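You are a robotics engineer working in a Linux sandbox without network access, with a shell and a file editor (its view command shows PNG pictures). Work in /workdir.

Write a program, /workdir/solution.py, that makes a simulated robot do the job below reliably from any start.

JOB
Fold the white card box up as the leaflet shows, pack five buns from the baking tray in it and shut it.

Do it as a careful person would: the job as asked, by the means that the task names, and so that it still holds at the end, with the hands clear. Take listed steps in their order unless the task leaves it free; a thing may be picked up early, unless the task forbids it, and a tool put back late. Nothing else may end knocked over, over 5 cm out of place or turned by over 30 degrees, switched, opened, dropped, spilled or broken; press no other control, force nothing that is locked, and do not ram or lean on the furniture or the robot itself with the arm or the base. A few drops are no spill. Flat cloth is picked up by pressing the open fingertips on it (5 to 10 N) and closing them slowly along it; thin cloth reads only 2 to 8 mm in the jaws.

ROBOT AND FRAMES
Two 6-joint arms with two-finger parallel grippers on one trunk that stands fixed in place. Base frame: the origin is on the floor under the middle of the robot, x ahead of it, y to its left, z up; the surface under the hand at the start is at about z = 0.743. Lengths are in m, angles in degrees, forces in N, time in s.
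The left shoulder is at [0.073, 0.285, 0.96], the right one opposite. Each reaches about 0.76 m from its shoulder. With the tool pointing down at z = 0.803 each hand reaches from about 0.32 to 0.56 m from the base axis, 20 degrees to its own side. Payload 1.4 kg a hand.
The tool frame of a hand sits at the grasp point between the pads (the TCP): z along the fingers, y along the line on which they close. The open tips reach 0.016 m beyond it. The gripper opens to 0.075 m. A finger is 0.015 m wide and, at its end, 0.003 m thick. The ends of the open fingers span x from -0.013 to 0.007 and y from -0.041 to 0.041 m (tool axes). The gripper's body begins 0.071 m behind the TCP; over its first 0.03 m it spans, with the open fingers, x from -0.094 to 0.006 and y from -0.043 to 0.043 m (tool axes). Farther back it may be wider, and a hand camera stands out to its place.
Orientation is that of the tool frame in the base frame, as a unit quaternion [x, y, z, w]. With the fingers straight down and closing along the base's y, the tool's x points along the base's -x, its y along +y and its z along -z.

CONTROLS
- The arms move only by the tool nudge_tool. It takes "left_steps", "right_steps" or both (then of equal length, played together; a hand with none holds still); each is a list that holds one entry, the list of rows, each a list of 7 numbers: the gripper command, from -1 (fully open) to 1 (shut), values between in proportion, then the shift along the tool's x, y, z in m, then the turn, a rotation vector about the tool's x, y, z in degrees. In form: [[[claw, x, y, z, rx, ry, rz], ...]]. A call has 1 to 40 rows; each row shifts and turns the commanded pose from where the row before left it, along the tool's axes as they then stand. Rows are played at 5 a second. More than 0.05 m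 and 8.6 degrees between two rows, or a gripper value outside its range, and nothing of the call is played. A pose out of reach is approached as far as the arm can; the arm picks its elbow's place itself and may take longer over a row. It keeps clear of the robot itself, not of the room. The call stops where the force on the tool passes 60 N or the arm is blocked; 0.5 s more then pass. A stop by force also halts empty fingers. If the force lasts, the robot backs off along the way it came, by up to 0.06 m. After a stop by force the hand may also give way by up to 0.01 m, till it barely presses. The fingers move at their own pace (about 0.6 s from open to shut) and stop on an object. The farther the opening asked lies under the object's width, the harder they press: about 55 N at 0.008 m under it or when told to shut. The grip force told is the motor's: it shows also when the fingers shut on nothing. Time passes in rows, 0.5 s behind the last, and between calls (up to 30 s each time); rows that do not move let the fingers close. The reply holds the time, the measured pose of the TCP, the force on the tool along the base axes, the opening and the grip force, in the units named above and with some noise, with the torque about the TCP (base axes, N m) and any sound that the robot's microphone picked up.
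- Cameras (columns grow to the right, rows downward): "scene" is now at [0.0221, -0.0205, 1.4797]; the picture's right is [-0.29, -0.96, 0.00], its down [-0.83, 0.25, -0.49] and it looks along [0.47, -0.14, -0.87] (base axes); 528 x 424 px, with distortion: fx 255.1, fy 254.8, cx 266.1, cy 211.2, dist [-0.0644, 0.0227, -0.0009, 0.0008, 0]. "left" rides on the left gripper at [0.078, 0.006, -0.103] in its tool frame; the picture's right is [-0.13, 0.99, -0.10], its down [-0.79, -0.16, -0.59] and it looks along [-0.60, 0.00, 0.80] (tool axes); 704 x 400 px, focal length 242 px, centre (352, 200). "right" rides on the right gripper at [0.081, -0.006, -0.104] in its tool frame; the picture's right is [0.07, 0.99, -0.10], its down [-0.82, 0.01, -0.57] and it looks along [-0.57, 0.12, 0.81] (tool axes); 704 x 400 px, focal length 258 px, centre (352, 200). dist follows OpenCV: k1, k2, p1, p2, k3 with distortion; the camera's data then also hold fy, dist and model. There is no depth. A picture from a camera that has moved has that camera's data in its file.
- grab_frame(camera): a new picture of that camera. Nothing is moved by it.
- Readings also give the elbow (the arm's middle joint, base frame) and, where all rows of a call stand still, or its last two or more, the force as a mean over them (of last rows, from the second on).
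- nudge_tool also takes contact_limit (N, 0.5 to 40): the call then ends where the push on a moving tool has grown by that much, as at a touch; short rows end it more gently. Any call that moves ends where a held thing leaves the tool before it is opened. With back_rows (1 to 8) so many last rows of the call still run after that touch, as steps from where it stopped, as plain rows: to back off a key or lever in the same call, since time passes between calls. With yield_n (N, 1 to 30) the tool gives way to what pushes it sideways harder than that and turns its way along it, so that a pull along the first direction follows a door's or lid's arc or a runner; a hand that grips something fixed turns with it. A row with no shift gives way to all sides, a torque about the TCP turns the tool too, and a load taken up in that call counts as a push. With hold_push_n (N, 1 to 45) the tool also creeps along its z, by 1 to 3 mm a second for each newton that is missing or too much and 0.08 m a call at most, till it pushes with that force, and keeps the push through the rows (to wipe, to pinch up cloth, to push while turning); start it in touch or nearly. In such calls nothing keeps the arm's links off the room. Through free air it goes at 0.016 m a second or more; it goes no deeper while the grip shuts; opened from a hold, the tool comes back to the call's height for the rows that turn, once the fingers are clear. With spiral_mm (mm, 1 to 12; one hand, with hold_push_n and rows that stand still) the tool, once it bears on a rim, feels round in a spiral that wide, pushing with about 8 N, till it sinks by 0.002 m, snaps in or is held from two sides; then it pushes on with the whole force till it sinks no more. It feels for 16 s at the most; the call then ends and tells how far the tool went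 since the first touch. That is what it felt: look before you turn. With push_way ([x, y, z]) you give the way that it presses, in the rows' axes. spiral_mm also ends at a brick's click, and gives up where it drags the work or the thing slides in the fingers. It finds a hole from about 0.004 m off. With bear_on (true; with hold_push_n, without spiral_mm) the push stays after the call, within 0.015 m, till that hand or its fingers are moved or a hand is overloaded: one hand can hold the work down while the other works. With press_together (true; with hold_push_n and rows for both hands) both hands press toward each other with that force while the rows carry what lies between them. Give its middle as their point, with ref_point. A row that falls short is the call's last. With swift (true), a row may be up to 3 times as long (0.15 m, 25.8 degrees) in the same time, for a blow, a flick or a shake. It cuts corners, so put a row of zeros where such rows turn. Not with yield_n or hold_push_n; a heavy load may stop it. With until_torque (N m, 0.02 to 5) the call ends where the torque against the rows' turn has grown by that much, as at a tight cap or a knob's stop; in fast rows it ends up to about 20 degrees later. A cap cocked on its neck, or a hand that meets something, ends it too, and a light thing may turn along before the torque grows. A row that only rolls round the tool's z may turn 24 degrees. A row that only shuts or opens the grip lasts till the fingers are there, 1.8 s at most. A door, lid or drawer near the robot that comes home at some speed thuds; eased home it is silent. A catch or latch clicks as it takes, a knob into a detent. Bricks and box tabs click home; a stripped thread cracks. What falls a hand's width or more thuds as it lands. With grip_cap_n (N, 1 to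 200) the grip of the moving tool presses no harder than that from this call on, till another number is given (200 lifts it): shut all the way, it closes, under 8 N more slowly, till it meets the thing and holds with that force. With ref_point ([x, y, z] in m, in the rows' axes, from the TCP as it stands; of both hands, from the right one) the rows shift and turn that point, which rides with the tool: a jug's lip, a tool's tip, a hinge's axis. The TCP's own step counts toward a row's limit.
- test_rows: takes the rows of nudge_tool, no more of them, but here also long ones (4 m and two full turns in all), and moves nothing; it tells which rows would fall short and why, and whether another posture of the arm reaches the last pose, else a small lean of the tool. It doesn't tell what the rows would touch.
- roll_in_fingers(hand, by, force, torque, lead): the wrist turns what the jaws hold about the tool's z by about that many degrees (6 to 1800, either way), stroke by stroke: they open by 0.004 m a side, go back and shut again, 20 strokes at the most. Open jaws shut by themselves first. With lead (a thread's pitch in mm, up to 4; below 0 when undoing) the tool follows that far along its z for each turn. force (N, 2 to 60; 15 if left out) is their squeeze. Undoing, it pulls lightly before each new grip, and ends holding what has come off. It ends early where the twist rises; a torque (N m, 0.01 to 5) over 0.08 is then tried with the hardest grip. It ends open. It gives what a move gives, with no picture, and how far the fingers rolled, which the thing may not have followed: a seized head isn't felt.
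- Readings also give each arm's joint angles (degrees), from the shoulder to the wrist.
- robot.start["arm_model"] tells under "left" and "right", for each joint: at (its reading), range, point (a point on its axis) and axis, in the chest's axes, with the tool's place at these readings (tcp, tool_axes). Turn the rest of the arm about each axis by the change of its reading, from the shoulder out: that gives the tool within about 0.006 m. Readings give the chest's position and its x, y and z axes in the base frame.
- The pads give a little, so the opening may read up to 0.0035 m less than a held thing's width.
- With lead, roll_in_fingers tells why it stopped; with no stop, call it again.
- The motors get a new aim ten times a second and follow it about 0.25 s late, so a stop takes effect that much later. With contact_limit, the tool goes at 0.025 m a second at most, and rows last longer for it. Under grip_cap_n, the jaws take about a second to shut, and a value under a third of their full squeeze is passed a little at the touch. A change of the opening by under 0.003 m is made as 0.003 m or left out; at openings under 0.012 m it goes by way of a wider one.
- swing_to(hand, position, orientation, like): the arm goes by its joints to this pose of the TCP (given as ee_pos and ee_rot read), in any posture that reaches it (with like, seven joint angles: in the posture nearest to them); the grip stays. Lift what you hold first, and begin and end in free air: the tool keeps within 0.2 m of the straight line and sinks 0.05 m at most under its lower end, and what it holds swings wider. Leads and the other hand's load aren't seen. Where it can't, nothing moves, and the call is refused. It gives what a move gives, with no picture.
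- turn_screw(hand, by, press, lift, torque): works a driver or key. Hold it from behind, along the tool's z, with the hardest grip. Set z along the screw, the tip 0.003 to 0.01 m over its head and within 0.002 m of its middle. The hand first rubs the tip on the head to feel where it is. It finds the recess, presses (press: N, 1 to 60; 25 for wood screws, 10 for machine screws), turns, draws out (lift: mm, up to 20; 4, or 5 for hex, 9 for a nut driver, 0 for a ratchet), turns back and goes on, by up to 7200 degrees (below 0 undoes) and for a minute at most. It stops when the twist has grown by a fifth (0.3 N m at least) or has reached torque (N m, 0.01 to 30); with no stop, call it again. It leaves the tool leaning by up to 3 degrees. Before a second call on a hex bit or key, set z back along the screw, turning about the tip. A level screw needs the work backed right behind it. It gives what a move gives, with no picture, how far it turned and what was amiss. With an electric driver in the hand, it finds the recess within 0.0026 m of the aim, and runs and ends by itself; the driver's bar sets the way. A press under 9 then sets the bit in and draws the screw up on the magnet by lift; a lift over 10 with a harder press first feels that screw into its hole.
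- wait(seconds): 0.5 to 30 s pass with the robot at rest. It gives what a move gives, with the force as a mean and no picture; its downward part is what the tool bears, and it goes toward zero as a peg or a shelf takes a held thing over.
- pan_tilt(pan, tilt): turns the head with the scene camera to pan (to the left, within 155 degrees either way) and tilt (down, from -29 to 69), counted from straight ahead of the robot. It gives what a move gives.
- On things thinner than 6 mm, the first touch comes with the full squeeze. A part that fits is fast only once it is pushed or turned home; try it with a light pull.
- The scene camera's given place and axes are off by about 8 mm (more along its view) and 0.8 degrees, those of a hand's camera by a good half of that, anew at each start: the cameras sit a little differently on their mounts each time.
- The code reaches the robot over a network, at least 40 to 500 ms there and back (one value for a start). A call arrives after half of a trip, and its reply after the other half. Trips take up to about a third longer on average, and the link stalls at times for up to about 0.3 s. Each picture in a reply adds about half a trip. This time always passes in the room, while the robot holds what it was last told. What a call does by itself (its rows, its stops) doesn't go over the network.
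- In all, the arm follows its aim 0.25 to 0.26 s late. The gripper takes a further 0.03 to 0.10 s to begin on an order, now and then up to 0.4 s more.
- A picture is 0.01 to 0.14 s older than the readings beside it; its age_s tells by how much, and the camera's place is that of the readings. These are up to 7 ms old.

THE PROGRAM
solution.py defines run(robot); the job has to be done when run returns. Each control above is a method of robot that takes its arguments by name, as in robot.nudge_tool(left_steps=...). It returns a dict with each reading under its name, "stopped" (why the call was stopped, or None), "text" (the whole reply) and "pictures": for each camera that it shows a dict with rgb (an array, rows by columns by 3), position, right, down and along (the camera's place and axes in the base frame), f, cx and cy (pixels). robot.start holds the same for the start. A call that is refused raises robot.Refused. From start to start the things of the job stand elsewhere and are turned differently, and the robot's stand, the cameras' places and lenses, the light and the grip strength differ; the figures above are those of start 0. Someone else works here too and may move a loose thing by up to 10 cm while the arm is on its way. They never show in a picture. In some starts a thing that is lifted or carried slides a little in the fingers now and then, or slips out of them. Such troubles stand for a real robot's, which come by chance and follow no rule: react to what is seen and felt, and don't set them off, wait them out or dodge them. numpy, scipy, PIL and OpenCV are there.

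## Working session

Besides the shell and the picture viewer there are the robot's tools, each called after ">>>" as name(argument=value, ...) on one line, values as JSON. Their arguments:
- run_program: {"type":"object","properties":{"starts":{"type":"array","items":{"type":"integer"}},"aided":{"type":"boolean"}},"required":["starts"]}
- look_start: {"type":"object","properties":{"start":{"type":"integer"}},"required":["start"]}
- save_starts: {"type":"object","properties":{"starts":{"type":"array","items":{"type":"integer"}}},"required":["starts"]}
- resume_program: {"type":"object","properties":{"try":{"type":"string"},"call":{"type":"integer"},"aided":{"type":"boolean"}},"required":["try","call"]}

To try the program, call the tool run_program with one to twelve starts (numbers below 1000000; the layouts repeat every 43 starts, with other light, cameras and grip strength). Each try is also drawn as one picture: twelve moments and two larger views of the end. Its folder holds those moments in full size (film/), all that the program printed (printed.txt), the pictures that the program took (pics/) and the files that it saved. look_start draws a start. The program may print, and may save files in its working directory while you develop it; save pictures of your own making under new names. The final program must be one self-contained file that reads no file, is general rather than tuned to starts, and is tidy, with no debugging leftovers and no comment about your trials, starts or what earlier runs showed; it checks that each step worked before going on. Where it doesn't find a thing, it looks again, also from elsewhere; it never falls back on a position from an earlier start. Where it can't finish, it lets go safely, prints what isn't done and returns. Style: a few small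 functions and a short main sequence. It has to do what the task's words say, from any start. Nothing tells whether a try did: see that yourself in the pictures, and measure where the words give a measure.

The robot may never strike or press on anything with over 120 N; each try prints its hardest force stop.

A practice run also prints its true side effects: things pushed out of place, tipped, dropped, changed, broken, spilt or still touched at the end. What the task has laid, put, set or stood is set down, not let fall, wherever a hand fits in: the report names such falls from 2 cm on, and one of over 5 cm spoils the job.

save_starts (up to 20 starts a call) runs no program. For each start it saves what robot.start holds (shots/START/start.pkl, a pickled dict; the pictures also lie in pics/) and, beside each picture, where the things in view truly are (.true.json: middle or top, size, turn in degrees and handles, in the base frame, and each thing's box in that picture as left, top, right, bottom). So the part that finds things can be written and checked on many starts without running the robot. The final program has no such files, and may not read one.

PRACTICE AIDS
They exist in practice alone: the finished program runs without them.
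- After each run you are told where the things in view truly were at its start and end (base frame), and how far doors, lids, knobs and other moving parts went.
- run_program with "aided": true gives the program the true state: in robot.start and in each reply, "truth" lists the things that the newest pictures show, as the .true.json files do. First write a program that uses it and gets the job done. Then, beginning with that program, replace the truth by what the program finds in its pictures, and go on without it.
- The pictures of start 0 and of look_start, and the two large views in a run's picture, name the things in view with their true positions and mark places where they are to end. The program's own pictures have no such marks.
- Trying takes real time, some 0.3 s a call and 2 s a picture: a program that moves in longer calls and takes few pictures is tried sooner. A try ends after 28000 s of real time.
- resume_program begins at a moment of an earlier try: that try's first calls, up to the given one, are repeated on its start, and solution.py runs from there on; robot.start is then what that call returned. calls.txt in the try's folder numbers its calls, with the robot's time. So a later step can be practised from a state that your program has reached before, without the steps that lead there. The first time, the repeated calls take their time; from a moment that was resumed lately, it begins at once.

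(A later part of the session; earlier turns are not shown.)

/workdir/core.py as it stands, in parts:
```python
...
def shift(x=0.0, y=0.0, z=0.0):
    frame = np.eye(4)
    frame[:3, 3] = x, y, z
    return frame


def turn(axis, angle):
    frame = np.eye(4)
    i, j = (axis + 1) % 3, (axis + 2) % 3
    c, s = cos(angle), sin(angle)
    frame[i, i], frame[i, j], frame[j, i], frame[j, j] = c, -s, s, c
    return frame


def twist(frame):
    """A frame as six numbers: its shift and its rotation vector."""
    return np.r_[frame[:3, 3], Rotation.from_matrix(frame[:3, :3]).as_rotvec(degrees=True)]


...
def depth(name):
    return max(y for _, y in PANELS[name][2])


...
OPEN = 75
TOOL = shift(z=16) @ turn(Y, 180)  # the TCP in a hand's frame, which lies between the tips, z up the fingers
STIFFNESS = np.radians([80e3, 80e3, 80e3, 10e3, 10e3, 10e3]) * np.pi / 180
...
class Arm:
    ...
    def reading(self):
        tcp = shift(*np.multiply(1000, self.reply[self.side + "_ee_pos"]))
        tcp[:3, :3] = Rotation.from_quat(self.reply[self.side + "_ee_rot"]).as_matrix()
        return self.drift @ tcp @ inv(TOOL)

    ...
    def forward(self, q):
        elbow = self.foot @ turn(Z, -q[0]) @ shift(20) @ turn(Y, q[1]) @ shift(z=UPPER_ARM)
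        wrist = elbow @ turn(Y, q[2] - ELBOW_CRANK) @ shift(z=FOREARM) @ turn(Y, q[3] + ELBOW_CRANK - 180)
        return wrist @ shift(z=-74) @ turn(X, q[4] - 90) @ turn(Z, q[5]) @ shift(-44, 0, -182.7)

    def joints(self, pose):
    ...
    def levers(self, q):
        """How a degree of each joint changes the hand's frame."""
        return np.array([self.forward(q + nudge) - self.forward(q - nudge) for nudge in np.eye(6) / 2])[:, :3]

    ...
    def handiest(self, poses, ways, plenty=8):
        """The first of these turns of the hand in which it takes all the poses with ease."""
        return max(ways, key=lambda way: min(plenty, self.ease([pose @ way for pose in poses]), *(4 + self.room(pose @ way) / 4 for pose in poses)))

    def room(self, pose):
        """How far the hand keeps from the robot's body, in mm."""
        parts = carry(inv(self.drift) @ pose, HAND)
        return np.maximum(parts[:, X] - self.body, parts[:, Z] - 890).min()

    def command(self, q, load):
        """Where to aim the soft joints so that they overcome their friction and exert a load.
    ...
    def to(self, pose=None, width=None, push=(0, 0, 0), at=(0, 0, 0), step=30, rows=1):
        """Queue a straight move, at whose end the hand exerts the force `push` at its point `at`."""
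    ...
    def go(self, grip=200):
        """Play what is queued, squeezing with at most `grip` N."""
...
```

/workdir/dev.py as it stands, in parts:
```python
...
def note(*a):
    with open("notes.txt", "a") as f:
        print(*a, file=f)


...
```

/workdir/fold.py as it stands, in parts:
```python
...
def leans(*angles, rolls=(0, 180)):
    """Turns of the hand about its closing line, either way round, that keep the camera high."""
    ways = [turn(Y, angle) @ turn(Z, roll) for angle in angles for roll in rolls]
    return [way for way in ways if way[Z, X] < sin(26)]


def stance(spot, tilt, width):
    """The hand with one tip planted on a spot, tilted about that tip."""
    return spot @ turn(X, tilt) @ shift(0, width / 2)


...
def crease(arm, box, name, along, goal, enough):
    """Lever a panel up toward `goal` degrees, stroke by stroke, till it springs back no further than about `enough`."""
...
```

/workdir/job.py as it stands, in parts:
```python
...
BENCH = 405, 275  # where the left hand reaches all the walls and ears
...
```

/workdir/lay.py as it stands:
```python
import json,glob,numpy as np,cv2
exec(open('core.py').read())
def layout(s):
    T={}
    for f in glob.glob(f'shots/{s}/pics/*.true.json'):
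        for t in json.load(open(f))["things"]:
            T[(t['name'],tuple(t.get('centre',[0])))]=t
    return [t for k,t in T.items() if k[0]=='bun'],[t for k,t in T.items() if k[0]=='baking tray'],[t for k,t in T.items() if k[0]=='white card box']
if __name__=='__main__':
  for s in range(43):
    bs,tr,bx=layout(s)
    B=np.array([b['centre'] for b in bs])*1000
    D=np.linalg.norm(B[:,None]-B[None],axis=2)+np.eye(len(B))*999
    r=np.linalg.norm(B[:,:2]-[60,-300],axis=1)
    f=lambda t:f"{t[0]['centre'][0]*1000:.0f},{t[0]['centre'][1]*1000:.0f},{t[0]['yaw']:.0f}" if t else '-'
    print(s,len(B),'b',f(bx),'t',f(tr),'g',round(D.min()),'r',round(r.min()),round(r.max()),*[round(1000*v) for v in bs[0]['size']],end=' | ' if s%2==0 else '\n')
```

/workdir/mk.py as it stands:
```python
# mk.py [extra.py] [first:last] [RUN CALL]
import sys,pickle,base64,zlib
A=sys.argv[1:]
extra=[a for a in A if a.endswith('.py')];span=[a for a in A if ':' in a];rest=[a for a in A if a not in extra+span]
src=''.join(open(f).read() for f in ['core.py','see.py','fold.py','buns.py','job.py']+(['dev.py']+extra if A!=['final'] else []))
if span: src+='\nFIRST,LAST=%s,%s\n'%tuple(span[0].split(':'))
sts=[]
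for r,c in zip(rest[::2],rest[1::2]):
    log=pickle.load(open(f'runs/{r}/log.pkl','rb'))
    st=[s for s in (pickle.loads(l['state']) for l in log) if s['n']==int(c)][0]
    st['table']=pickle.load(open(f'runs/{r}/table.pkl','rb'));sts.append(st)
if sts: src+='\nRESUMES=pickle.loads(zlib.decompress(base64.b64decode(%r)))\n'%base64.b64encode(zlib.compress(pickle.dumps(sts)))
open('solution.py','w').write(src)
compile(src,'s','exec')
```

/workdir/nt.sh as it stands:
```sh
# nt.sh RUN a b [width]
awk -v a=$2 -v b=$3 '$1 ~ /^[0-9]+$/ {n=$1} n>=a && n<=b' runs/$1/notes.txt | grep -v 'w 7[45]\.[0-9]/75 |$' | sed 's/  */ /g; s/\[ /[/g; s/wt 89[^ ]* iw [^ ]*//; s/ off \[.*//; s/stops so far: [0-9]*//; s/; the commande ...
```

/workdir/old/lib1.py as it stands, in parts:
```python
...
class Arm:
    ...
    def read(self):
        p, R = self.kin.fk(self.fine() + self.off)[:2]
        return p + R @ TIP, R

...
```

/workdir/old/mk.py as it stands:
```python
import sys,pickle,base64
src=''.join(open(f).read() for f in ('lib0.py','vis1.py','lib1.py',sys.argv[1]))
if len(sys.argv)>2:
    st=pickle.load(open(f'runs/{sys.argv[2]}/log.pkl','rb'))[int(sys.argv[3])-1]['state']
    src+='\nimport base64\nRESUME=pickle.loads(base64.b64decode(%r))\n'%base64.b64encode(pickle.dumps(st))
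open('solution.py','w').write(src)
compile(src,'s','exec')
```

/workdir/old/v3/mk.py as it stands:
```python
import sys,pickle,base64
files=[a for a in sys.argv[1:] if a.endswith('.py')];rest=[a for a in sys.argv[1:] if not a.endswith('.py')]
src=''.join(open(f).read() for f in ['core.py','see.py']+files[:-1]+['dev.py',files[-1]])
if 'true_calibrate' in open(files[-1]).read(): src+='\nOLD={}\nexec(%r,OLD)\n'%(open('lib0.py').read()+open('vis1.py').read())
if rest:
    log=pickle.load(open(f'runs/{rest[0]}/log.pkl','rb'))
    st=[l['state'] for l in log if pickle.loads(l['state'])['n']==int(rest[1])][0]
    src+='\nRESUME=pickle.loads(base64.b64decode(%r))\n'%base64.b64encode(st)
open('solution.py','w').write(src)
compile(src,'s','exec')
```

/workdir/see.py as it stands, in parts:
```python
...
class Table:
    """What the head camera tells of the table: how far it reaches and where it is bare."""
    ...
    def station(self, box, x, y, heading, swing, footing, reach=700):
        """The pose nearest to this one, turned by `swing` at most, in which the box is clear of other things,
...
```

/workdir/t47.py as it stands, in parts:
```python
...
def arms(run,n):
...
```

```bash
cd /workdir && cat t47.py; grep -n -B9 '@@ Rs 6 53 0.1 ' runs/095_start46/notes.txt | cut -c1-170; grep -n -B7 '@@ Ls 4 44' runs/095_start46/notes.txt | cut -c1-170; grep -m3 'box' runs/095_start46/notes.txt | cut -c1-200;  python3 lay.py | head -50
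```

```text
exec(open('off.py').read())
def arms(run,n):
    log=pickle.load(open(f'runs/{run}/log.pkl','rb'))
    for l in log:
        st=pickle.loads(l['state'])
        if st['n']==n: break
    A={}
    for k in ('left','right'):
        A[k]=Arm(types.SimpleNamespace(start=st['start']),k);A[k].__dict__.update(st[k])
    A['left'].other,A['right'].other=A['right'],A['left']
    box=Box(np.eye(4));box.__dict__.update(st['box'])
    TRUE.clear();TRUE.update(st['true'])
    return A['left'],A['right'],box,l
if __name__=='__main__' and len(sys.argv)==1:
  for n in (1173,1195):
    L,R,box,l=arms('092_start14',n)
    print(R.limits.T,R.body,twist(R.drift))
    print(R.aim, R.joints(R.aim)-R.offsets, R.room(R.aim), l['right_joint angles'])
    bun=carry(box.pose,[-72,-437,15]);others=carry(box.pose,[[0,-381,15],[74,-305,15],[-7,-299,15],[25,-439,15]])
    h=hand_on(R,box,bun,74,others,range(-180,180,10),20,76)
    print(h)
    for a in (-16,0,16):
        p=shift(z=13)@h@shift(0,a);print(a,R.joints(p)-R.offsets,R.room(p),R.ease([p]))
79-147 200s l [101  47  22] err [0 2 1 1 0 0] w 75.1/75 | 415 188 737 -9
80-149 204s l [112  49  27] err [1 4 3 0 0 0] w 75.1/75 |
81-    approach 0.88 pose err [ 0.5 -0.1  3.5 -0.2] off [ 0.  -0.   0.   0.3 -0.   0. ]
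82-152 209s l [106  43 -10] err [-6 -2 -9  0  1  1] w 73.8/75 F[-10   1  49] g0 |
83-154 210s l [102  45  -9] err [-6  0 -8  1  1  1] w 64.9/54 F[ 4 -2 42] g9 | 416 188 737 -9
84-156 212s l [101  45  -8] err [-6  0 -8  1  1  1] w 61.9/53 F[ 8 -3 39] g12 | Rs3
85-158 215s l [101  44  -6] err [-4 -1 -7  1  1  1] w 58.1/56 F[ 5 -2 36] g12 | 415 188 737 -9 Rs7
86-160 217s l [101  43  -3] err [-2 -2 -7  0  0  1] w 54.4/52 F[ 6 -2 32] g11 | Rs12
87-162 218s l [101  43  -2] err [ 0 -2 -7  0  0  0] w 47.3/48 F[ 5 -1 27] g0 | 414 188 737 -9
88:@@ Rs 6 53 0.1 lost 62g12:3(-6) 58g12:7(-4) 54g11:12(-2) 47g0:0(0) [ 5 -1 27]
41-    approach 0.92 pose err [ 0.2 -3.5  3.5 -0.2] off [-0.  -0.1 -0.   0.4  0.4 -0. ]
42-84 122s l [-123   18   -5] err [-11   3  -4   1   2   0] w 74.5/75 F[ 2 -2 41] g0 |
43-86 124s l [-118   17   -6] err [-10   2  -4   0   2   0] w 63.9/54 F[-4  3 41] g12 |
44-88 126s l [-115   17   -4] err [-9  2 -4  0  2  0] w 63.6/52 F[-4  1 39] g11 | Ls4
45-90 128s l [-115   17   -2] err [-9  2 -4  0  2  0] w 62.6/60 F[-6  1 39] g15 | Ls8
46-92 130s l [-114   17    0] err [-8  2 -4  0  2  0] w 62.2/59 F[-6  2 39] g13 | 418 187 737 -9 Ls13
47-94 132s l [-111   16    3] err [-6  1 -3  0  1  0] w 60.9/58 F[-7  2 42] g14 | Ls17
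48:@@ Ls 4 44 0.12 OK 64g11:4(9) 63g15:8(9) 62g13:13(8) 61g14:17(6) [-7  2 42]
0 5 b 449,38,-4 t 371,-322,125 g 76 r 204 419 48 50 25 | 1 5 b 439,219,-8 t 429,-183,-9 g 69 r 315 469 48 50 25
2 5 b 338,261,18 t 378,-99,137 g 71 r 264 458 51 53 24 | 3 5 b 416,176,-8 t 468,-168,68 g 75 r 335 513 52 54 25
4 5 b 434,125,23 t 446,-297,-153 g 64 r 332 462 46 48 26 | 5 5 b 449,182,-11 t 482,-221,39 g 76 r 359 497 52 55 26
6 5 b 484,91,15 t 413,-283,-157 g 75 r 289 420 51 54 25 | 7 5 b 414,245,-1 t 461,-153,-12 g 76 r 354 513 52 55 26
8 5 b 441,195,11 t 467,-178,107 g 71 r 338 520 50 53 27 | 9 5 b 345,60,8 t 320,-260,81 g 83 r 176 360 51 54 27
10 5 b 420,288,-35 t 405,-91,0 g 78 r 321 488 53 56 25 | 11 5 b 469,291,7 t - g 63 r 363 552 48 51 27
12 5 b 513,114,1 t 459,-329,-104 g 71 r 293 513 53 56 27 | 13 5 b 370,163,-11 t 420,-190,107 g 76 r 284 476 54 56 28
14 5 b 291,188,-2 t 335,-219,157 g 66 r 189 389 49 52 26 | 15 5 b 338,195,2 t 383,-169,-68 g 67 r 265 447 48 51 24
16 5 b 357,246,-9 t 386,-93,-86 g 68 r 287 493 48 50 25 | 17 5 b 428,292,-8 t - g 76 r 334 471 49 51 25
18 5 b 494,40,-24 t - g 69 r 453 538 53 56 25 | 19 5 b 448,194,-9 t 441,-152,-60 g 70 r 311 507 47 50 26
20 5 b 273,279,8 t 427,-92,-9 g 67 r 343 524 49 51 25 | 21 5 b 466,193,-29 t 430,-175,-124 g 71 r 311 494 51 54 26
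22 5 b 502,280,21 t 458,-120,-115 g 64 r 353 508 47 50 28 | 23 5 b 410,100,1 t 438,-225,-89 g 78 r 288 469 46 48 27
24 5 b 464,272,21 t 443,-153,93 g 70 r 307 515 48 50 27 | 25 5 b 469,213,12 t - g 71 r 363 531 48 50 27
26 5 b 402,148,-10 t - g 72 r 367 535 49 52 26 | 27 5 b 477,-10,2 t 525,-350,4 g 78 r 409 530 47 50 28
28 5 b 538,150,36 t - g 68 r 441 641 53 56 24 | 29 5 b 449,125,10 t 438,-223,-174 g 71 r 334 425 48 51 25
30 5 b 473,163,-16 t - g 73 r 371 527 53 55 25 | 31 5 b 452,213,9 t 460,-134,74 g 66 r 349 521 52 54 25
32 5 b 443,144,1 t 399,-237,105 g 65 r 275 425 46 49 28 | 33 5 b 280,274,4 t 394,-105,-90 g 65 r 300 472 49 52 25
34 5 b 360,313,30 t 439,-156,110 g 64 r 337 493 49 52 26 | 35 5 b 476,144,-10 t 551,-214,-57 g 74 r 409 602 48 50 25
36 5 b 425,320,9 t - g 76 r 362 566 50 53 27 | 37 5 b 503,263,18 t 598,-149,42 g 73 r 507 641 48 50 25
38 5 b 452,233,16 t 382,-166,165 g 82 r 278 432 52 55 27 | 39 5 b 382,194,2 t - g 74 r 286 463 53 56 28
40 5 b 422,95,20 t 533,-212,94 g 79 r 378 556 53 56 27 | 41 5 b 299,170,0 t 375,-180,91 g 78 r 243 435 47 50 26
42 5 b 447,217,-6 t 458,-102,-94 g 65 r 368 531 51 53 28 | 
```

```bash
cd /workdir && cat > t50.py <<'E'
import sys
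sys.argv.append('x')
exec(open('t47.py').read())
for run,ns in (('095_start46',(152,154,156,158,160,162,84,88,94)),):
  for n in ns:
    L,R,box,l=arms(run,n)
    q=L.joints(L.aim);lev=L.levers(q)
    b=np.tensordot(lev,L.load)/STIFFNESS
    c=L.command(q,L.load)
    qm=np.delete(l['left_joint angles'],2)
    print(n,'q',q,'b',b,'mm',round(norm(b@lev[...,3])),'cmd-meas',L.joints(c)-qm,'room',round(L.room(c)),l['left_force'], 'rot',round(norm(twist(inv(c)@L.aim)[3:])))
E
python3 t50.py
```

```text
152 q [ 13.   66.   54.4  61.8  84.8 -85.8] b [  0.   16.4   7.3 -15.3  -7.4  -1.6] mm 176 cmd-meas [ -0.3  15.5   6.3 -14.   -7.7  -3.1] room 248 [-10.3, 1.3, 48.6] rot 13
154 q [ 13.   64.7  56.8  60.6  84.8 -85.8] b [ 0.  17.3  8.6 -6.2 -8.  -0.1] mm 203 cmd-meas [-0.3 13.4  7.  -5.  -7.8 -1.5] room 215 [3.7, -2.2, 41.6] rot 20
156 q [ 13.1  61.1  63.6  54.9  85.  -85.7] b [ 0.  17.3  9.  -2.4 -8.1  0.5] mm 214 cmd-meas [-0.2 12.7  6.8 -1.8 -7.3 -0.9] room 204 [8.1, -3.1, 39.3] rot 23
158 q [ 13.2  57.2  71.   48.4  85.2 -85.6] b [ 0.  17.3  9.4  2.2 -8.3  1.2] mm 231 cmd-meas [-0.2 11.6  6.9  1.9 -6.5 -0.1] room 194 [5.1, -1.5, 36.2] rot 25
160 q [ 13.4  52.7  79.6  40.3  85.6 -85.5] b [ 0.  17.3  9.9  8.3 -8.6  2.2] mm 257 cmd-meas [-0.3 10.5  6.1  6.6 -6.   0.5] room 183 [6.0, -1.5, 32.2] rot 27
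162 q [ 13.5  48.9  87.4  32.3  85.9 -85.4] b [ 0.  17.3 10.4 14.3 -8.8  3.2] mm 287 cmd-meas [-0.3  9.1  6.  10.  -5.5  1.6] room 175 [4.8, -1.1, 27.4] rot 28
84 q [ 11.8  22.  137.8  18.   95.1  93. ] b [ 0.   9.1  6.  12.6  6.4 -1.3] mm 157 cmd-meas [0.1 8.  4.6 4.7 7.1 0.4] room 0 [2.3, -1.6, 41.1] rot 23
88 q [ 11.6  24.1 133.5  22.7  95.   92.9] b [-0.2  8.3  4.   0.5  6.9  0.6] mm 87 cmd-meas [-0.   7.7  3.6 -0.4  6.8  0.6] room 38 [-4.2, 0.6, 39.2] rot 17
94 q [ 11.3  31.4 120.1  39.7  94.5  92.5] b [ -0.2   8.3   3.1 -12.4   7.    2.8] mm 63 cmd-meas [ -0.2   7.7   2.8 -12.8   6.9   2.7] room 104 [-7.0, 2.0, 41.6] rot 8
```

```bash
cd /workdir && grep -B8 '@@ Ls [46]' runs/095_start48/notes.txt | cut -c1-170; grep -m1 -B8 '@@ Ls 3' runs/095_start56/notes.txt | cut -c1-170
```

```text
56 85s l [-113   43   27] err [-1 -2 -1  0  0  0] w 75.0/75 |
    approach 0.78 pose err [ 1.3 -0.4  1.4  0.6] off [-0.  -0.   0.   0.  -0.2  0. ]
59 89s l [-123   39   -8] err [-12  -5 -11  -2   3   0] w 75.0/75 F[ 2  1 39] g0 |
61 91s l [-117   40   -7] err [-10  -5 -11  -2   2   0] w 65.4/55 F[-4  1 38] g8 | 490 263 736 -9
63 92s l [-115   40   -6] err [ -9  -5 -11  -2   2   0] w 65.3/53 F[-5  1 40] g15 | 491 263 736 -9 Ls5
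65 95s l [-105   38   -5] err [  1  -7 -12  -3   0   0] w 64.8/61 F[-5  2 40] g16 | 501 261 736 -9 Ls6
67 96s l [-81  35  -6] err [ 25  -9 -15  -4  -5  -1] w 63.8/61 F[-5  1 36] g11 | 523 253 736 -10 Ls5
69 98s l [-49  29  -8] err [ 55 -15 -19  -6 -11  -2] w 62.1/60 F[-3  1 33] g12 | 554 241 736 -11
@@ Ls 4 44 0.12 SKID 65g15:5(9) 65g16:6(-1) 64g11:5(-25) 62g12:2(-55) [-3  1 33]
--
76 108s l [-114   44   27] err [-2 -1 -2  0  0  0] w 75.0/75 |
    approach 0.75 pose err [0.4 0.4 1.4 0.8] off [ 0.  -0.   0.   0.  -0.2 -0. ]
79 111s l [-124   38   -7] err [-12  -7 -11  -3   3   0] w 75.0/75 F[ 1  0 34] g0 | 524 256 736 -10
81 113s l [-117   36   -8] err [-10  -8 -12  -4   2   0] w 64.2/55 F[-6  3 40] g8 | 524 255 736 -10
83 114s l [-115   36   -6] err [ -9  -8 -12  -4   2   0] w 63.8/52 F[-6  2 38] g15 | 525 255 736 -10 Ls5
85 117s l [-109   36   -6] err [ -4  -9 -13  -4   1   0] w 63.4/58 F[-4  1 39] g32 | 530 254 736 -10 Ls8
87 118s l [-90  35  -6] err [ 15 -10 -15  -4  -3   0] w 61.1/57 F[-7  4 38] g20 | 549 249 736 -11
89 120s l [-66  32  -6] err [ 37 -12 -18  -6  -8  -1] w 59.4/55 F[-3  2 35] g23 | 573 242 736 -12 Ls6
@@ Ls 6 44 0.12 SKID 64g15:5(9) 63g32:8(4) 61g20:8(-15) 59g23:6(-37) [-3  2 35]
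--
96 130s l [-114   43   27] err [-2 -1 -2  0  0  0] w 75.0/75 |
    approach 0.74 pose err [0.6 0.1 1.4 1.1] off [ 0.  -0.   0.   0.2 -0.2 -0. ]
99 134s l [-120   38   -8] err [ -8  -7 -12  -2   3  -1] w 75.0/75 F[ 1  0 32] g0 | 558 247 736 -12
101 136s l [-117   37   -9] err [ -9  -7 -13  -3   3  -1] w 67.7/55 F[-5  1 37] g10 | 557 247 736 -12
103 138s l [-116   37   -7] err [ -8  -8 -13  -3   3  -1] w 67.5/56 F[-4  2 39] g16 | Ls4
105 140s l [-114   37   -6] err [ -7  -8 -13  -4   2   0] w 67.4/62 F[-1  2 41] g32 | Ls9
107 141s l [-113   36   -4] err [ -6  -8 -13  -4   2   0] w 66.9/61 F[-6  3 43] g30 | 558 247 736 -12 Ls14
109 143s l [-110   36   -2] err [ -4  -8 -14  -4   1   0] w 66.4/61 F[-7  3 42] g28 | 560 246 736 -12 Ls19
@@ Ls 6 53 0.1 OK 68g16:4(8) 67g32:9(7) 67g30:14(6) 66g28:19(4) [-7  3 42]
34 59s l [-112   12   25] err [-1 -3  1  0  0  0] w 75.1/75 |
    approach 0.94 pose err [-1.1  4.9 -0.9  1.2] off [ 0.  -0.  -0.   0.  -0.2 -0. ]
37 63s l [-120   16   -5] err [-9  1 -4  0  2  0] w 74.8/75 F[-1 -3 39] g0 | 414 290 739 -10
39 65s l [-115   15   -5] err [-8  0 -4  0  2  0] w 65.8/55 F[-5 -1 37] g13 | 412 291 739 -10
41 67s l [-113   14   -4] err [-6 -1 -4 -1  1  0] w 65.8/54 F[-6  4 39] g13 | 414 291 739 -9 Ls3
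43 68s l [-109   14   -3] err [-2 -1 -5 -1  0  0] w 65.5/63 F[-5  1 38] g12 | 417 290 739 -9 Ls6
45 70s l [-90  15  -3] err [16  0 -7 -1 -4  0] w 64.7/62 F[-4  1 35] g8 | 435 289 739 -9
47 72s l [-60  21  -4] err [ 46   6 -10   0 -10   1] w 63.2/62 F[-4  0 31] g8 | 466 292 739 -8 Ls3
@@ Ls 3 44 0.12 SKID 66g13:3(6) 66g12:6(2) 65g8:6(-16) 63g8:3(-46) [-4  0 31]
```

```bash
cd /workdir && sed -n 145,156p runs/095_start46/calls.txt | cut -c1-120; cat > x9.py <<'E'


CAP = [170]


def command(self, q, load):
    levers = self.levers(q)
    for give in np.linspace(0, 2, 21):
        beyond = min(1, 2 - give) * np.tensordot(levers, load - np.outer([min(1, give) / 5, 0, 0], load[Z])) / STIFFNESS
        pose = self.forward(q - self.offsets + self.lag + beyond / max(1, abs(beyond).max() / 24, norm(beyond @ levers[..., 3]) / CAP[0]))
        if self.room(pose) > 0:
            break
    return pose


Arm.command = command


def main(L, R, box, table):
    name, along, arm = "right side", -30, L
    spot = box.crease(name) @ shift(along, -25, 1.5)
    poses = [stance(spot, -5, OPEN), stance(spot, 0, OPEN) @ shift(z=80), stance(spot, 32, OPEN), stance(spot, 32, 20)]
    way = L.handiest(poses, [way @ turn(Y, -5) @ shift(-15) for way in leans(0, 10, -10, 20, -20)], 4)
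    inside = 67 - depth(name)

    def hand(tilt, width):
        return stance(box.crease(name) @ shift(along, -inside, 1.5), tilt, width) @ way

    def move(tilt, width, claw, inward=0.05, press=52):
        push = box.crease(name)[:3, :3] @ [0, -inward * press, -press]
        return arm.to(hand(tilt, width), claw, push, (0, -way[Y, Y] * width / 2, 0), rows=3)

    def tell(*a):
        d = twist(inv(arm.reading() @ TOOL) @ arm.sent @ TOOL)
        note("@@", *a, "dist", round(norm(d[:3])), "rot", round(norm(d[3:])), "dq", arm.joints(arm.sent) - arm.joints(arm.reading()), arm.reply["left_force"])

    arm.to(shift(z=10) @ hand(8, OPEN)).to(hand(8, OPEN), step=4)
    move(8, OPEN, OPEN).go()
    tell("start")
    for cap in 200, 250:
        CAP[0] = cap
        move(8, OPEN, OPEN), move(8, OPEN, OPEN), move(8, OPEN, OPEN)
        CAP[0] = 170
        move(8, OPEN, OPEN).go()
        tell("after inner", cap)
    for cap in 250, 250:
        CAP[0] = cap
        move(8, OPEN, OPEN).go()
        tell("end", cap)
E
python3 mk.py x9.py 095_start46 150
```

```text
145 197.4 s nudge_tool
146 197.8 s test_rows
147 200.5 s nudge_tool
148 200.8 s test_rows
149 204.1 s nudge_tool
150 204.4 s grab_frame
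151 205.3 s test_rows
152 208.6 s nudge_tool
153 209.0 s test_rows
154 210.4 s nudge_tool
155 210.8 s test_rows
156 212.4 s nudge_tool
```

>>> resume_program(try="095_start46", call=150, aided=true)

```text
start 46: the program ran to its end; ended at 226 s after 15 calls; force stops 0; side effects: bun box is still touched; picture: runs/096_start46/film.png
truly, at the start (base frame, m): white card box middle [0.416, 0.175, 0.737], turned -8.0 degrees; bun middle [0.55, -0.149, 0.752], turned -165.0 degrees; white card box inside top [0.416, 0.177, 0.739], turned -8.0 degrees; bun middle [0.525, -0.237, 0.752], turned -57.0 degrees; bun middle [0.385, -0.113, 0.752], turned 35.0 degrees; bun middle [0.375, -0.187, 0.752], turned -66.0 degrees; bun middle [0.455, -0.175, 0.752], turned -95.0 degrees; baking tray middle [0.468, -0.169, 0.741], turned 68.0 degrees; white card box left front ear middle [0.284, 0.071, 0.737], turned to -0.0 degrees (shut 90.0, open 0.0); white card box inner wall middle [0.391, 0.001, 0.737], turned to 0.0 degrees (shut 90.0, open 0.0); white card box wall top middle [0.395, 0.028, 0.737], turned to -0.0 degrees (shut 90.0, open 0.0); white card box front wall middle [0.399, 0.055, 0.737], turned to -0.0 degrees (shut 90.0, open 0.0); white card box left side middle [0.301, 0.192, 0.737], turned to 0.0 degrees (shut 90.0, open 0.0); white card box right front ear middle [0.514, 0.038, 0.737], turned to -0.0 degrees (shut 90.0, open 0.0); white card box left back ear middle [0.318, 0.311, 0.737], turned to 0.0 degrees (shut 90.0, open 0.0); white card box right side middle [0.531, 0.159, 0.737], turned to 0.0 degrees (shut 90.0, open 0.0)
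truly, at the end (base frame, m): white card box middle [0.415, 0.188, 0.737], turned -9.0 degrees; white card box inside top [0.416, 0.189, 0.739], turned -9.0 degrees; bun middle [0.525, -0.237, 0.752], turned -57.0 degrees; bun middle [0.385, -0.113, 0.752], turned 35.0 degrees; bun middle [0.375, -0.187, 0.752], turned -66.0 degrees; white card box right side middle [0.53, 0.17, 0.737], turned to 0.1 degrees (shut 90.0, open 0.0); white card box right back ear middle [0.548, 0.29, 0.737], turned to 0.1 degrees (shut 90.0, open 0.0); white card box back wall middle [0.433, 0.308, 0.737], turned to 0.0 degrees (shut 90.0, open 0.0); white card box right front ear middle [0.512, 0.049, 0.737], turned to 0.0 degrees (shut 90.0, open 0.0); white card box front wall middle [0.397, 0.068, 0.737], turned to 0.1 degrees (shut 90.0, open 0.0); white card box lid middle [0.451, 0.422, 0.737], turned to -0.0 degrees (shut 90.0, open 0.0); white card box wall top middle [0.393, 0.04, 0.737], turned to -0.0 degrees (shut 90.0, open 0.0); white card box left side middle [0.301, 0.205, 0.737], turned to 0.9 degrees (shut 90.0, open 0.0); white card box inner wall middle [0.389, 0.013, 0.737], turned to -0.0 degrees (shut 90.0, open 0.0); card box leaflet middle [0.784, 0.15, 0.868], turned -92.0 degrees; white card box left front ear middle [0.283, 0.084, 0.737], turned to 0.0 degrees (shut 90.0, open 0.0)
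truly, parts that move: white card box left front ear turns from 90 (shut) to 0 (open) degrees: -0 at the start, -0 to -0 on the way, 0 at the end; white card box inner wall turns from 90 (shut) to 0 (open) degrees: 0 at the start, 0 to 0 on the way, -0 at the end; white card box wall top turns from 90 (shut) to 0 (open) degrees: -0 at the start, -0 to -0 on the way, -0 at the end; white card box front wall turns from 90 (shut) to 0 (open) degrees: -0 at the start, -0 to 0.1 on the way, 0.1 at the end; white card box left side turns from 90 (shut) to 0 (open) degrees: 0 at the start, 0 to 16.8 on the way, 0.9 at the end; white card box right front ear turns from 90 (shut) to 0 (open) degrees: -0 at the start, -0 to -0 on the way, 0 at the end; white card box left back ear turns from 90 (shut) to 0 (open) degrees: 0 at the start, 0 to 0.1 on the way, 0.1 at the end; white card box right side turns from 90 (shut) to 0 (open) degrees: 0 at the start, 0 to 13.1 on the way, 0.1 at the end
```

```bash
cd /workdir && cat runs/096_start46/notes.txt | cut -c1-220
```

```text
151 pan_ | 415 188 737 -9
155 211s l [101  43  -3] err [-10  -2  -8   0   2   0] w 74.5/75 F[ 4  0 38] g0 |
@@ start dist 148 rot 21 dq [-0.2 11.9  6.3  1.5 -5.8  0.7] [4.0, 0.1, 38.0]
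157 215s l [101  44  -3] err [-10   0  -9   1   2   0] w 74.5/75 F[ 3  0 38] g0 |
@@ after inner 200 dist 148 rot 21 dq [-0.5 11.7  6.6  1.2 -7.1  0.6] [2.6, 0.3, 37.6]
159 219s l [101  45  -3] err [-10   0  -9   2   2   0] w 74.5/75 F[ 2 -1 37] g0 |
@@ after inner 250 dist 148 rot 21 dq [-0.6 11.7  6.4  1.4 -7.5  0.7] [1.6, -1.3, 37.2]
161 221s l [99 45 -5] err [-12   0 -10   2   2   0] w 74.1/75 F[ 2 -1 48] g0 |
@@ end 250 dist 196 rot 28 dq [-0.6 15.8  8.6  2.  -9.5  1.1] [2.4, -1.1, 48.5]
163 222s l [99 45 -5] err [-12   0 -10   2   2   0] w 74.1/75 F[ 3 -1 50] g0 |
@@ end 250 dist 196 rot 28 dq [-0.6 15.8  8.6  2.  -9.5  1.1] [2.6, -0.6, 49.6]
```

```bash
cd /workdir && python3 - <<'E'
s=open('x9.py').read()
i=s.index('    for cap in 200, 250:')
s=s[:i]+'''    CAP[0] = 400
    for tilt in 6, 8, 10, 12, 14, 16, 18:
        move(tilt, OPEN, OPEN).go()
        tell("end", tilt)
        if arm.reply["left_force"][2] < 20:
            break
'''
open('x9.py','w').write(s)
E
python3 mk.py x9.py 095_start46 150
```

```text
(no output)
```

>>> resume_program(try="095_start46", call=150)

```text
start 46: the program ran to its end; ended at 221 s after 13 calls; force stops 0; side effects: bun box is still touched; picture: runs/097_start46/film.png
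truly, at the start (base frame, m): white card box middle [0.416, 0.175, 0.737], turned -8.0 degrees; bun middle [0.55, -0.149, 0.752], turned -165.0 degrees; white card box inside top [0.416, 0.177, 0.739], turned -8.0 degrees; bun middle [0.525, -0.237, 0.752], turned -57.0 degrees; bun middle [0.385, -0.113, 0.752], turned 35.0 degrees; bun middle [0.375, -0.187, 0.752], turned -66.0 degrees; bun middle [0.455, -0.175, 0.752], turned -95.0 degrees; baking tray middle [0.468, -0.169, 0.741], turned 68.0 degrees; white card box left front ear middle [0.284, 0.071, 0.737], turned to -0.0 degrees (shut 90.0, open 0.0); white card box inner wall middle [0.391, 0.001, 0.737], turned to 0.0 degrees (shut 90.0, open 0.0); white card box wall top middle [0.395, 0.028, 0.737], turned to -0.0 degrees (shut 90.0, open 0.0); white card box front wall middle [0.399, 0.055, 0.737], turned to -0.0 degrees (shut 90.0, open 0.0); white card box left side middle [0.301, 0.192, 0.737], turned to 0.0 degrees (shut 90.0, open 0.0); white card box right front ear middle [0.514, 0.038, 0.737], turned to -0.0 degrees (shut 90.0, open 0.0); white card box left back ear middle [0.318, 0.311, 0.737], turned to 0.0 degrees (shut 90.0, open 0.0); white card box right side middle [0.531, 0.159, 0.737], turned to 0.0 degrees (shut 90.0, open 0.0)
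truly, at the end (base frame, m): white card box middle [0.415, 0.188, 0.737], turned -9.0 degrees; white card box inside top [0.416, 0.189, 0.739], turned -9.0 degrees; bun middle [0.525, -0.237, 0.752], turned -57.0 degrees; bun middle [0.385, -0.113, 0.752], turned 35.0 degrees; bun middle [0.375, -0.187, 0.752], turned -66.0 degrees; white card box right side middle [0.53, 0.17, 0.737], turned to 0.1 degrees (shut 90.0, open 0.0); white card box right back ear middle [0.548, 0.29, 0.737], turned to 0.1 degrees (shut 90.0, open 0.0); white card box back wall middle [0.433, 0.308, 0.737], turned to 0.0 degrees (shut 90.0, open 0.0); white card box right front ear middle [0.512, 0.049, 0.737], turned to 0.0 degrees (shut 90.0, open 0.0); white card box front wall middle [0.397, 0.068, 0.737], turned to 0.1 degrees (shut 90.0, open 0.0); white card box lid middle [0.451, 0.422, 0.737], turned to -0.0 degrees (shut 90.0, open 0.0); white card box wall top middle [0.393, 0.04, 0.737], turned to -0.0 degrees (shut 90.0, open 0.0); white card box left side middle [0.301, 0.205, 0.737], turned to 0.9 degrees (shut 90.0, open 0.0); white card box inner wall middle [0.389, 0.013, 0.737], turned to -0.0 degrees (shut 90.0, open 0.0); card box leaflet middle [0.784, 0.15, 0.868], turned -92.0 degrees; white card box left front ear middle [0.283, 0.084, 0.737], turned to 0.0 degrees (shut 90.0, open 0.0)
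truly, parts that move: white card box left front ear turns from 90 (shut) to 0 (open) degrees: -0 at the start, -0 to -0 on the way, 0 at the end; white card box inner wall turns from 90 (shut) to 0 (open) degrees: 0 at the start, 0 to 0 on the way, -0 at the end; white card box wall top turns from 90 (shut) to 0 (open) degrees: -0 at the start, -0 to -0 on the way, -0 at the end; white card box front wall turns from 90 (shut) to 0 (open) degrees: -0 at the start, -0 to 0.1 on the way, 0.1 at the end; white card box left side turns from 90 (shut) to 0 (open) degrees: 0 at the start, 0 to 0.9 on the way, 0.9 at the end; white card box right front ear turns from 90 (shut) to 0 (open) degrees: -0 at the start, -0 to -0 on the way, 0 at the end; white card box left back ear turns from 90 (shut) to 0 (open) degrees: 0 at the start, 0 to 0 on the way, 0 at the end; white card box right side turns from 90 (shut) to 0 (open) degrees: 0 at the start, 0 to 0.1 on the way, 0.1 at the end
~^^^^^^^^^^^^^^^^^^^^^^^
  File "solution.py", line 1440, in main
    move(tilt, OPEN, OPEN).go()
    ~~~~~~~~~~~~~~~~~~~~~~~~~^^
  File "solution.py", line 285, in go
    self.fail("lost its hold" if "left the tool" in self.reply["stopped"] else "was stopped on its way")
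    ~~~~~~~~~^^^^^^^^^^^^^^^^^^^^^^^^^^^^^^^^^^^^^^^^^^^^^^^^^^^^^^^^^^^^^^^^^^^^^^^^^^^^^^^^^^^^^^^^^^^
  File "solution.py", line 1389, in _fail
    real(arm, why)
    ~~~~^^^^^^^^^^
  File "solution.py", line 162, in fail
    raise Failed(f"the {self.side} arm {why}")
<run_path>.Failed: the left arm was stopped on its way
```

```bash
cd /workdir && cat runs/097_start46/notes.txt | cut -c1-220
```

```text
151 pan_ | 415 188 737 -9
155 211s l [102  43  -3] err [-9 -1 -8  0  2  0] w 74.5/75 F[ 4  0 39] g0 |
@@ start dist 149 rot 21 dq [-0.1 11.8  6.4  1.5 -5.8  0.9] [4.2, -0.5, 38.6]
157 213s l [101  44  -6] err [-10  -1 -10   0   2   0] w 74.5/75 F[-4  1 51] g0 |
@@ end 6 dist 188 rot 25 dq [-0.1 15.6  8.4 -0.4 -8.   0.7] [-3.9, 1.2, 50.8]
159 215s l [100  44  -4] err [-11  -1 -10   1   2   0] w 74.1/75 F[-1  0 49] g0 |
@@ end 8 dist 193 rot 28 dq [-0.4 15.5  8.3  2.4 -8.8  1.1] [-1.2, 0.4, 49.0]
161 217s l [109  47   9] err [-2  2  3  2  0  0] w 75.1/75 | stops so far: 1 stopped in row 3 (left hand): the arm was blocked (hand on something outside); the commanded pose is now the measured one
  ?? fail left was stopped on its way ['<module>', 'run', 'main', 'go']
```

```bash
cd /workdir && python3 - <<'E'
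s=open('x9.py').read()
i=s.index('    CAP[0] = 400')
s=s[:i]+'''    CAP[0] = 215
    for tilt in 8, 12, 16, 20, 24, 28, 32:
        move(tilt, 60, 60, 0.08).go()
        tell("end", tilt)
        if arm.reply["left_force"][2] < 10:
            break
    for cap in 222, 229, 236, 243, 250:
        CAP[0] = cap
        move(31 + cap % 2, 60, 60, 0.08).go()
        tell("cap", cap)
'''
s=s.replace('    CAP[0] = 215\n','    CAP[0] = 215\n    import contextlib\n')
open('x9.py','w').write(s)
E
python3 mk.py x9.py 095_start46 150
```

```text
(no output)
```

>>> resume_program(try="095_start46", call=150)

```text
start 46: the program ran to its end; ended at 237 s after 31 calls; force stops 0; side effects: bun box is still touched; picture: runs/098_start46/film.png
truly, at the start (base frame, m): white card box middle [0.416, 0.175, 0.737], turned -8.0 degrees; bun middle [0.55, -0.149, 0.752], turned -165.0 degrees; white card box inside top [0.416, 0.177, 0.739], turned -8.0 degrees; bun middle [0.525, -0.237, 0.752], turned -57.0 degrees; bun middle [0.385, -0.113, 0.752], turned 35.0 degrees; bun middle [0.375, -0.187, 0.752], turned -66.0 degrees; bun middle [0.455, -0.175, 0.752], turned -95.0 degrees; baking tray middle [0.468, -0.169, 0.741], turned 68.0 degrees; white card box left front ear middle [0.284, 0.071, 0.737], turned to -0.0 degrees (shut 90.0, open 0.0); white card box inner wall middle [0.391, 0.001, 0.737], turned to 0.0 degrees (shut 90.0, open 0.0); white card box wall top middle [0.395, 0.028, 0.737], turned to -0.0 degrees (shut 90.0, open 0.0); white card box front wall middle [0.399, 0.055, 0.737], turned to -0.0 degrees (shut 90.0, open 0.0); white card box left side middle [0.301, 0.192, 0.737], turned to 0.0 degrees (shut 90.0, open 0.0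); white card box right front ear middle [0.514, 0.038, 0.737], turned to -0.0 degrees (shut 90.0, open 0.0); white card box left back ear middle [0.318, 0.311, 0.737], turned to 0.0 degrees (shut 90.0, open 0.0); white card box right side middle [0.531, 0.159, 0.737], turned to 0.0 degrees (shut 90.0, open 0.0)
truly, at the end (base frame, m): white card box middle [0.415, 0.188, 0.737], turned -8.0 degrees; white card box inside top [0.415, 0.189, 0.739], turned -8.0 degrees; bun middle [0.525, -0.237, 0.752], turned -57.0 degrees; bun middle [0.385, -0.113, 0.752], turned 35.0 degrees; bun middle [0.375, -0.187, 0.752], turned -66.0 degrees; white card box right side middle [0.53, 0.171, 0.737], turned to 0.1 degrees (shut 90.0, open 0.0); white card box right back ear middle [0.548, 0.29, 0.737], turned to 0.1 degrees (shut 90.0, open 0.0); white card box back wall middle [0.433, 0.308, 0.737], turned to 0.0 degrees (shut 90.0, open 0.0); white card box right front ear middle [0.512, 0.049, 0.737], turned to 0.0 degrees (shut 90.0, open 0.0); white card box front wall middle [0.397, 0.068, 0.737], turned to 0.1 degrees (shut 90.0, open 0.0); white card box lid middle [0.45, 0.422, 0.737], turned to -0.0 degrees (shut 90.0, open 0.0); white card box left side middle [0.3, 0.205, 0.737], turned to 0.9 degrees (shut 90.0, open 0.0); white card box wall top middle [0.393, 0.04, 0.737], turned to -0.0 degrees (shut 90.0, open 0.0); white card box inner wall middle [0.389, 0.013, 0.737], turned to -0.0 degrees (shut 90.0, open 0.0); white card box left front ear middle [0.282, 0.084, 0.737], turned to 0.0 degrees (shut 90.0, open 0.0); card box leaflet middle [0.784, 0.15, 0.868], turned -92.0 degrees
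truly, parts that move: white card box left front ear turns from 90 (shut) to 0 (open) degrees: -0 at the start, -0 to -0 on the way, 0 at the end; white card box inner wall turns from 90 (shut) to 0 (open) degrees: 0 at the start, 0 to 0 on the way, -0 at the end; white card box wall top turns from 90 (shut) to 0 (open) degrees: -0 at the start, -0 to -0 on the way, -0 at the end; white card box front wall turns from 90 (shut) to 0 (open) degrees: -0 at the start, -0 to 0.1 on the way, 0.1 at the end; white card box left side turns from 90 (shut) to 0 (open) degrees: 0 at the start, 0 to 0.9 on the way, 0.9 at the end; white card box right front ear turns from 90 (shut) to 0 (open) degrees: -0 at the start, -0 to -0 on the way, 0 at the end; white card box left back ear turns from 90 (shut) to 0 (open) degrees: 0 at the start, 0 to 0.1 on the way, 0.1 at the end; white card box right side turns from 90 (shut) to 0 (open) degrees: 0 at the start, 0 to 0.1 on the way, 0.1 at the end
^^^^
  File "solution.py", line 1447, in main
    move(31 + cap % 2, 60, 60, 0.08).go()
    ~~~~~~~~~~~~~~~~~~~~~~~~~~~~~~~~~~~^^
  File "solution.py", line 285, in go
    self.fail("lost its hold" if "left the tool" in self.reply["stopped"] else "was stopped on its way")
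    ~~~~~~~~~^^^^^^^^^^^^^^^^^^^^^^^^^^^^^^^^^^^^^^^^^^^^^^^^^^^^^^^^^^^^^^^^^^^^^^^^^^^^^^^^^^^^^^^^^^^
  File "solution.py", line 1389, in _fail
    real(arm, why)
    ~~~~^^^^^^^^^^
  File "solution.py", line 162, in fail
    raise Failed(f"the {self.side} arm {why}")
<run_path>.Failed: the left arm was stopped on its way
```

```bash
cd /workdir && cat runs/098_start46/notes.txt | cut -c1-220
```

```text
151 pan_ | 415 188 737 -9
155 211s l [102  43  -3] err [-9 -1 -8  0  2  0] w 74.5/75 F[ 4  0 39] g0 |
@@ start dist 149 rot 21 dq [-0.1 11.8  6.4  1.5 -5.8  0.9] [4.2, -0.5, 38.6]
157 213s l [92 45 -5] err [-12   0  -9   1   2   0] w 59.5/60 F[ 6 -1 42] g0 |
@@ end 8 dist 179 rot 28 dq [-0.3 13.4  7.9  5.4 -7.8  1.3] [6.2, -1.1, 42.3]
159 215s l [92 45 -3] err [-12   0  -9   1   3   0] w 59.2/60 F[ 5 -1 38] g0 |
@@ end 12 dist 177 rot 29 dq [-0.3 11.9  7.9  8.4 -7.4  2. ] [4.7, -1.0, 37.9]
161 216s l [91 46  0] err [-12   1  -8   1   2   0] w 59.2/60 F[ 6 -1 35] g0 |
@@ end 16 dist 176 rot 31 dq [-0.4 11.   7.  11.6 -7.2  2.4] [5.8, -1.4, 34.9]
163 218s l [91 45  2] err [-12   0  -9   1   2   0] w 59.2/60 F[ 3  0 31] g0 |
@@ end 20 dist 176 rot 32 dq [-0.5 10.   6.6 13.8 -6.7  2.7] [2.7, -0.4, 31.0]
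165 220s l [90 44  4] err [-12  -1  -9   1   2   0] w 59.2/60 F[ 7 -2 28] g0 |
@@ end 24 dist 177 rot 32 dq [-0.6  9.2  6.3 15.4 -6.4  2.9] [6.8, -1.6, 27.5]
167 222s l [89 45  6] err [-12   0  -9   1   2   0] w 59.2/60 F[ 4  0 28] g0 |
@@ end 28 dist 178 rot 32 dq [-0.5  8.6  6.  16.9 -5.8  3.3] [4.5, -0.5, 27.7]
169 224s l [88 46  7] err [-12   1  -9   1   2   1] w 58.8/60 F[ 1 -1 26] g0 |
@@ end 32 dist 179 rot 33 dq [-0.3  8.1  5.6 18.2 -5.5  3.4] [0.6, -0.7, 25.7]
171 226s l [88 46  7] err [-12   1  -9   1   3   0] w 58.8/60 F[ 2 -1 28] g0 |
@@ cap 222 dist 183 rot 34 dq [-0.4  8.7  5.5 18.8 -6.   3.6] [1.9, -0.6, 27.7]
173 227s l [88 45  7] err [-12   1  -9   1   3   0] w 58.8/60 F[ 2 -1 28] g0 |
@@ cap 229 dist 190 rot 35 dq [-0.4  8.6  6.  19.5 -5.8  3.8] [2.5, -0.8, 28.5]
175 229s l [88 46  6] err [-12   1 -10   1   3   0] w 58.8/60 F[ 2 -1 27] g0 |
@@ cap 236 dist 194 rot 36 dq [-0.5  9.2  5.8 20.2 -6.3  3.8] [2.0, -0.9, 27.4]
177 231s l [88 45  7] err [-13   0 -10   1   3   0] w 58.8/60 F[ 5 -1 27] g0 |
@@ cap 243 dist 201 rot 37 dq [-0.5  9.1  6.7 20.2 -6.1  4. ] [5.1, -1.1, 27.1]
179 233s l [104  48  22] err [ 4  3  6  2 -2  0] w 60.5/60 | stops so far: 1 stopped in row 3 (left hand): the arm was blocked (hand on something outside); the commanded pose is now the measured one
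  ?? fail left was stopped on its way ['<module>', 'run', 'main', 'go']
```

```bash
cd /workdir && cat charts.py; python3 charts.py 094_start70 094_start63; grep -E '!!|\?\? fail|##|TEST' runs/094_start70/notes.txt runs/094_start63/notes.txt | cut -c1-330 | head -40
```

```text
exec(open('off.py').read())
ims=[]
for run in sys.argv[1:]:
    F=[f for f in frames(run) if f[1]=='scene']
    T=Table(types.SimpleNamespace(pan_tilt=lambda **k:0));box=Box(np.eye(4))
    v=View(F[0][3]);find_blank(v,box);T.chart(v,box)
    im,pl=from_above(v,box.level(0));im=np.ascontiguousarray(im[...,::-1])
    im[T.within>19]=im[T.within>19]//2+np.uint8([127,0,0]);im[T.beyond>0]//=2
    im=np.ascontiguousarray(im[25:215,30:370][::-1,::-1]);cv2.putText(im,run,(2,14),0,.5,(0,255,255),2);ims.append(im)
tile(ims,3 if len(ims)<10 else 4)
runs/094_start70/notes.txt:## 0 fetch_the_blank call 21 box 493 163 743 5
runs/094_start70/notes.txt:## 1 calibrate_the_left_arm call 32 box 493 163 743 5
runs/094_start70/notes.txt:  ?? fail left can't reach its work ['crease', 'lever', 'move', 'to']
runs/094_start70/notes.txt:  ?? fail left can't reach its work ['g', 'approach', 'travel', 'to']
runs/094_start70/notes.txt:  ?? fail left can't reach its work ['attempt', 'raise_the_sides', 'crease', 'to']
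runs/094_start70/notes.txt:!! FAILED the left arm can't reach its work ['raise_the_sides:1064', 'crease:769', 'to:244', '_fail:1389', 'fail:162']
runs/094_start70/notes.txt:  ?? fail left can't reach its work ['crease', 'lever', 'move', 'to']
runs/094_start70/notes.txt:  ?? fail left can't reach its work ['g', 'approach', 'travel', 'to']
runs/094_start70/notes.txt:  ?? fail left can't reach its work ['attempt', 'raise_the_sides', 'crease', 'to']
runs/094_start70/notes.txt:!! FAILED the left arm can't reach its work ['raise_the_sides:1064', 'crease:769', 'to:244', '_fail:1389', 'fail:162']
runs/094_start70/notes.txt:  ?? fail left can't reach its work ['crease', 'lever', 'move', 'to']
runs/094_start70/notes.txt:  ?? fail left can't reach its work ['g', 'approach', 'travel', 'to']
runs/094_start70/notes.txt:  ?? fail left can't reach its work ['attempt', 'raise_the_sides', 'crease', 'to']
runs/094_start70/notes.txt:!! FAILED the left arm can't reach its work ['raise_the_sides:1064', 'crease:769', 'to:244', '_fail:1389', 'fail:162']
runs/094_start63/notes.txt:## 0 fetch_the_blank call 51 box 352 286 732 9
runs/094_start63/notes.txt:## 1 calibrate_the_left_arm call 62 box 352 286 732 9
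runs/094_start63/notes.txt:   TEST left hand would fall short: row 15 (row 15: joint 4 at its end (1 is at the shoulder); short by 0.005 m and 0.0 degrees; no clear posture reaches the last pose from here; it does with the tool turned by [1.0, -15.0, 3.0] degrees about the base axes)
runs/094_start63/notes.txt:  ?? fail left has no room for its work ['attempt', 'raise_the_sides', 'slide', 'go']
runs/094_start63/notes.txt:!! FAILED the left arm has no room for its work ['raise_the_sides:1063', 'slide:793', 'go:279', '_fail:1389', 'fail:162']
runs/094_start63/notes.txt:  ?? fail left can't reach its work ['attempt', 'raise_the_sides', 'slide', 'to']
runs/094_start63/notes.txt:!! FAILED the left arm can't reach its work ['raise_the_sides:1063', 'slide:793', 'to:244', '_fail:1389', 'fail:162']
runs/094_start63/notes.txt:  ?? fail left can't reach its work ['attempt', 'raise_the_sides', 'slide', 'to']
runs/094_start63/notes.txt:!! FAILED the left arm can't reach its work ['raise_the_sides:1063', 'slide:793', 'to:244', '_fail:1389', 'fail:162']
```

View /workdir/v/a.png

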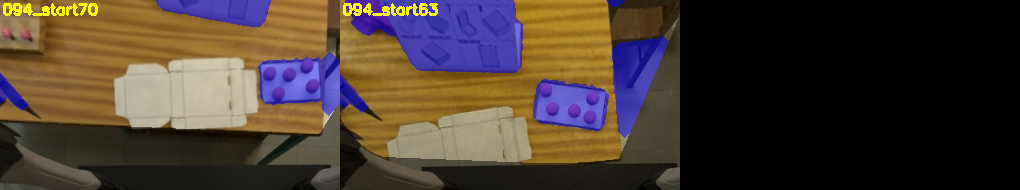

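```bash
cd /workdir && ./nt.sh 094_start70 32 150 130 | grep -vE 'F\[' | head -50; cat > t51.py <<'E'
import sys
sys.argv.append('x')
exec(open('t47.py').read())
def tab(run):
    T=Table(types.SimpleNamespace(pan_tilt=lambda **k:0));T.__dict__.update(pickle.load(open(f'runs/{run}/table.pkl','rb')));return T
if len(sys.argv)>2:
  run,n=sys.argv[1],int(sys.argv[2])
  L,R,box,l=arms(run,n);T=tab(run)
  print(twist(T.drift),twist(box.pose),{k:round(v) for k,v in box.angles.items() if abs(v)>3})
  for f in (135,105,64,40):print(f,twist(T.station(box,*BENCH,-1,3,f)))
E
python3 t51.py 094_start70 125
```

```text
 approach 0.90 pose err [0.1 -1.5 1.3 0.2]
 look 0.95 pose err [-0.3 -0.3 1.3 -0.1]
 approach 0.89 pose err [-0.2 -0.6 1.3 0.2]
 look 0.95 pose err [-0.1 -0.2 1.3 -0.2]
 approach 0.90 pose err [0.2 -0.4 1.3 0.1]
117 137s l [-115 16 7] err [-4 1 0 0 1 0] w 74.5/75 | 492 161 743 4
 look 0.94 pose err [-0.4 0.3 1.3 0.1]
 approach 0.88 pose err [0. -0.3 1.3 0.4]
[ -5.7 -16.9   5.3   0.    0.   -0.1] [491.6 161.3 744.3   0.    0.    4.4] {}
135 [495.  203.  744.3   0.    0.   -4. ]
105 [495.  203.  744.3   0.    0.   -4. ]
64 [495.  203.  744.3   0.    0.   -4. ]
40 [345.  307.  744.3   0.    0.   -4. ]
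```

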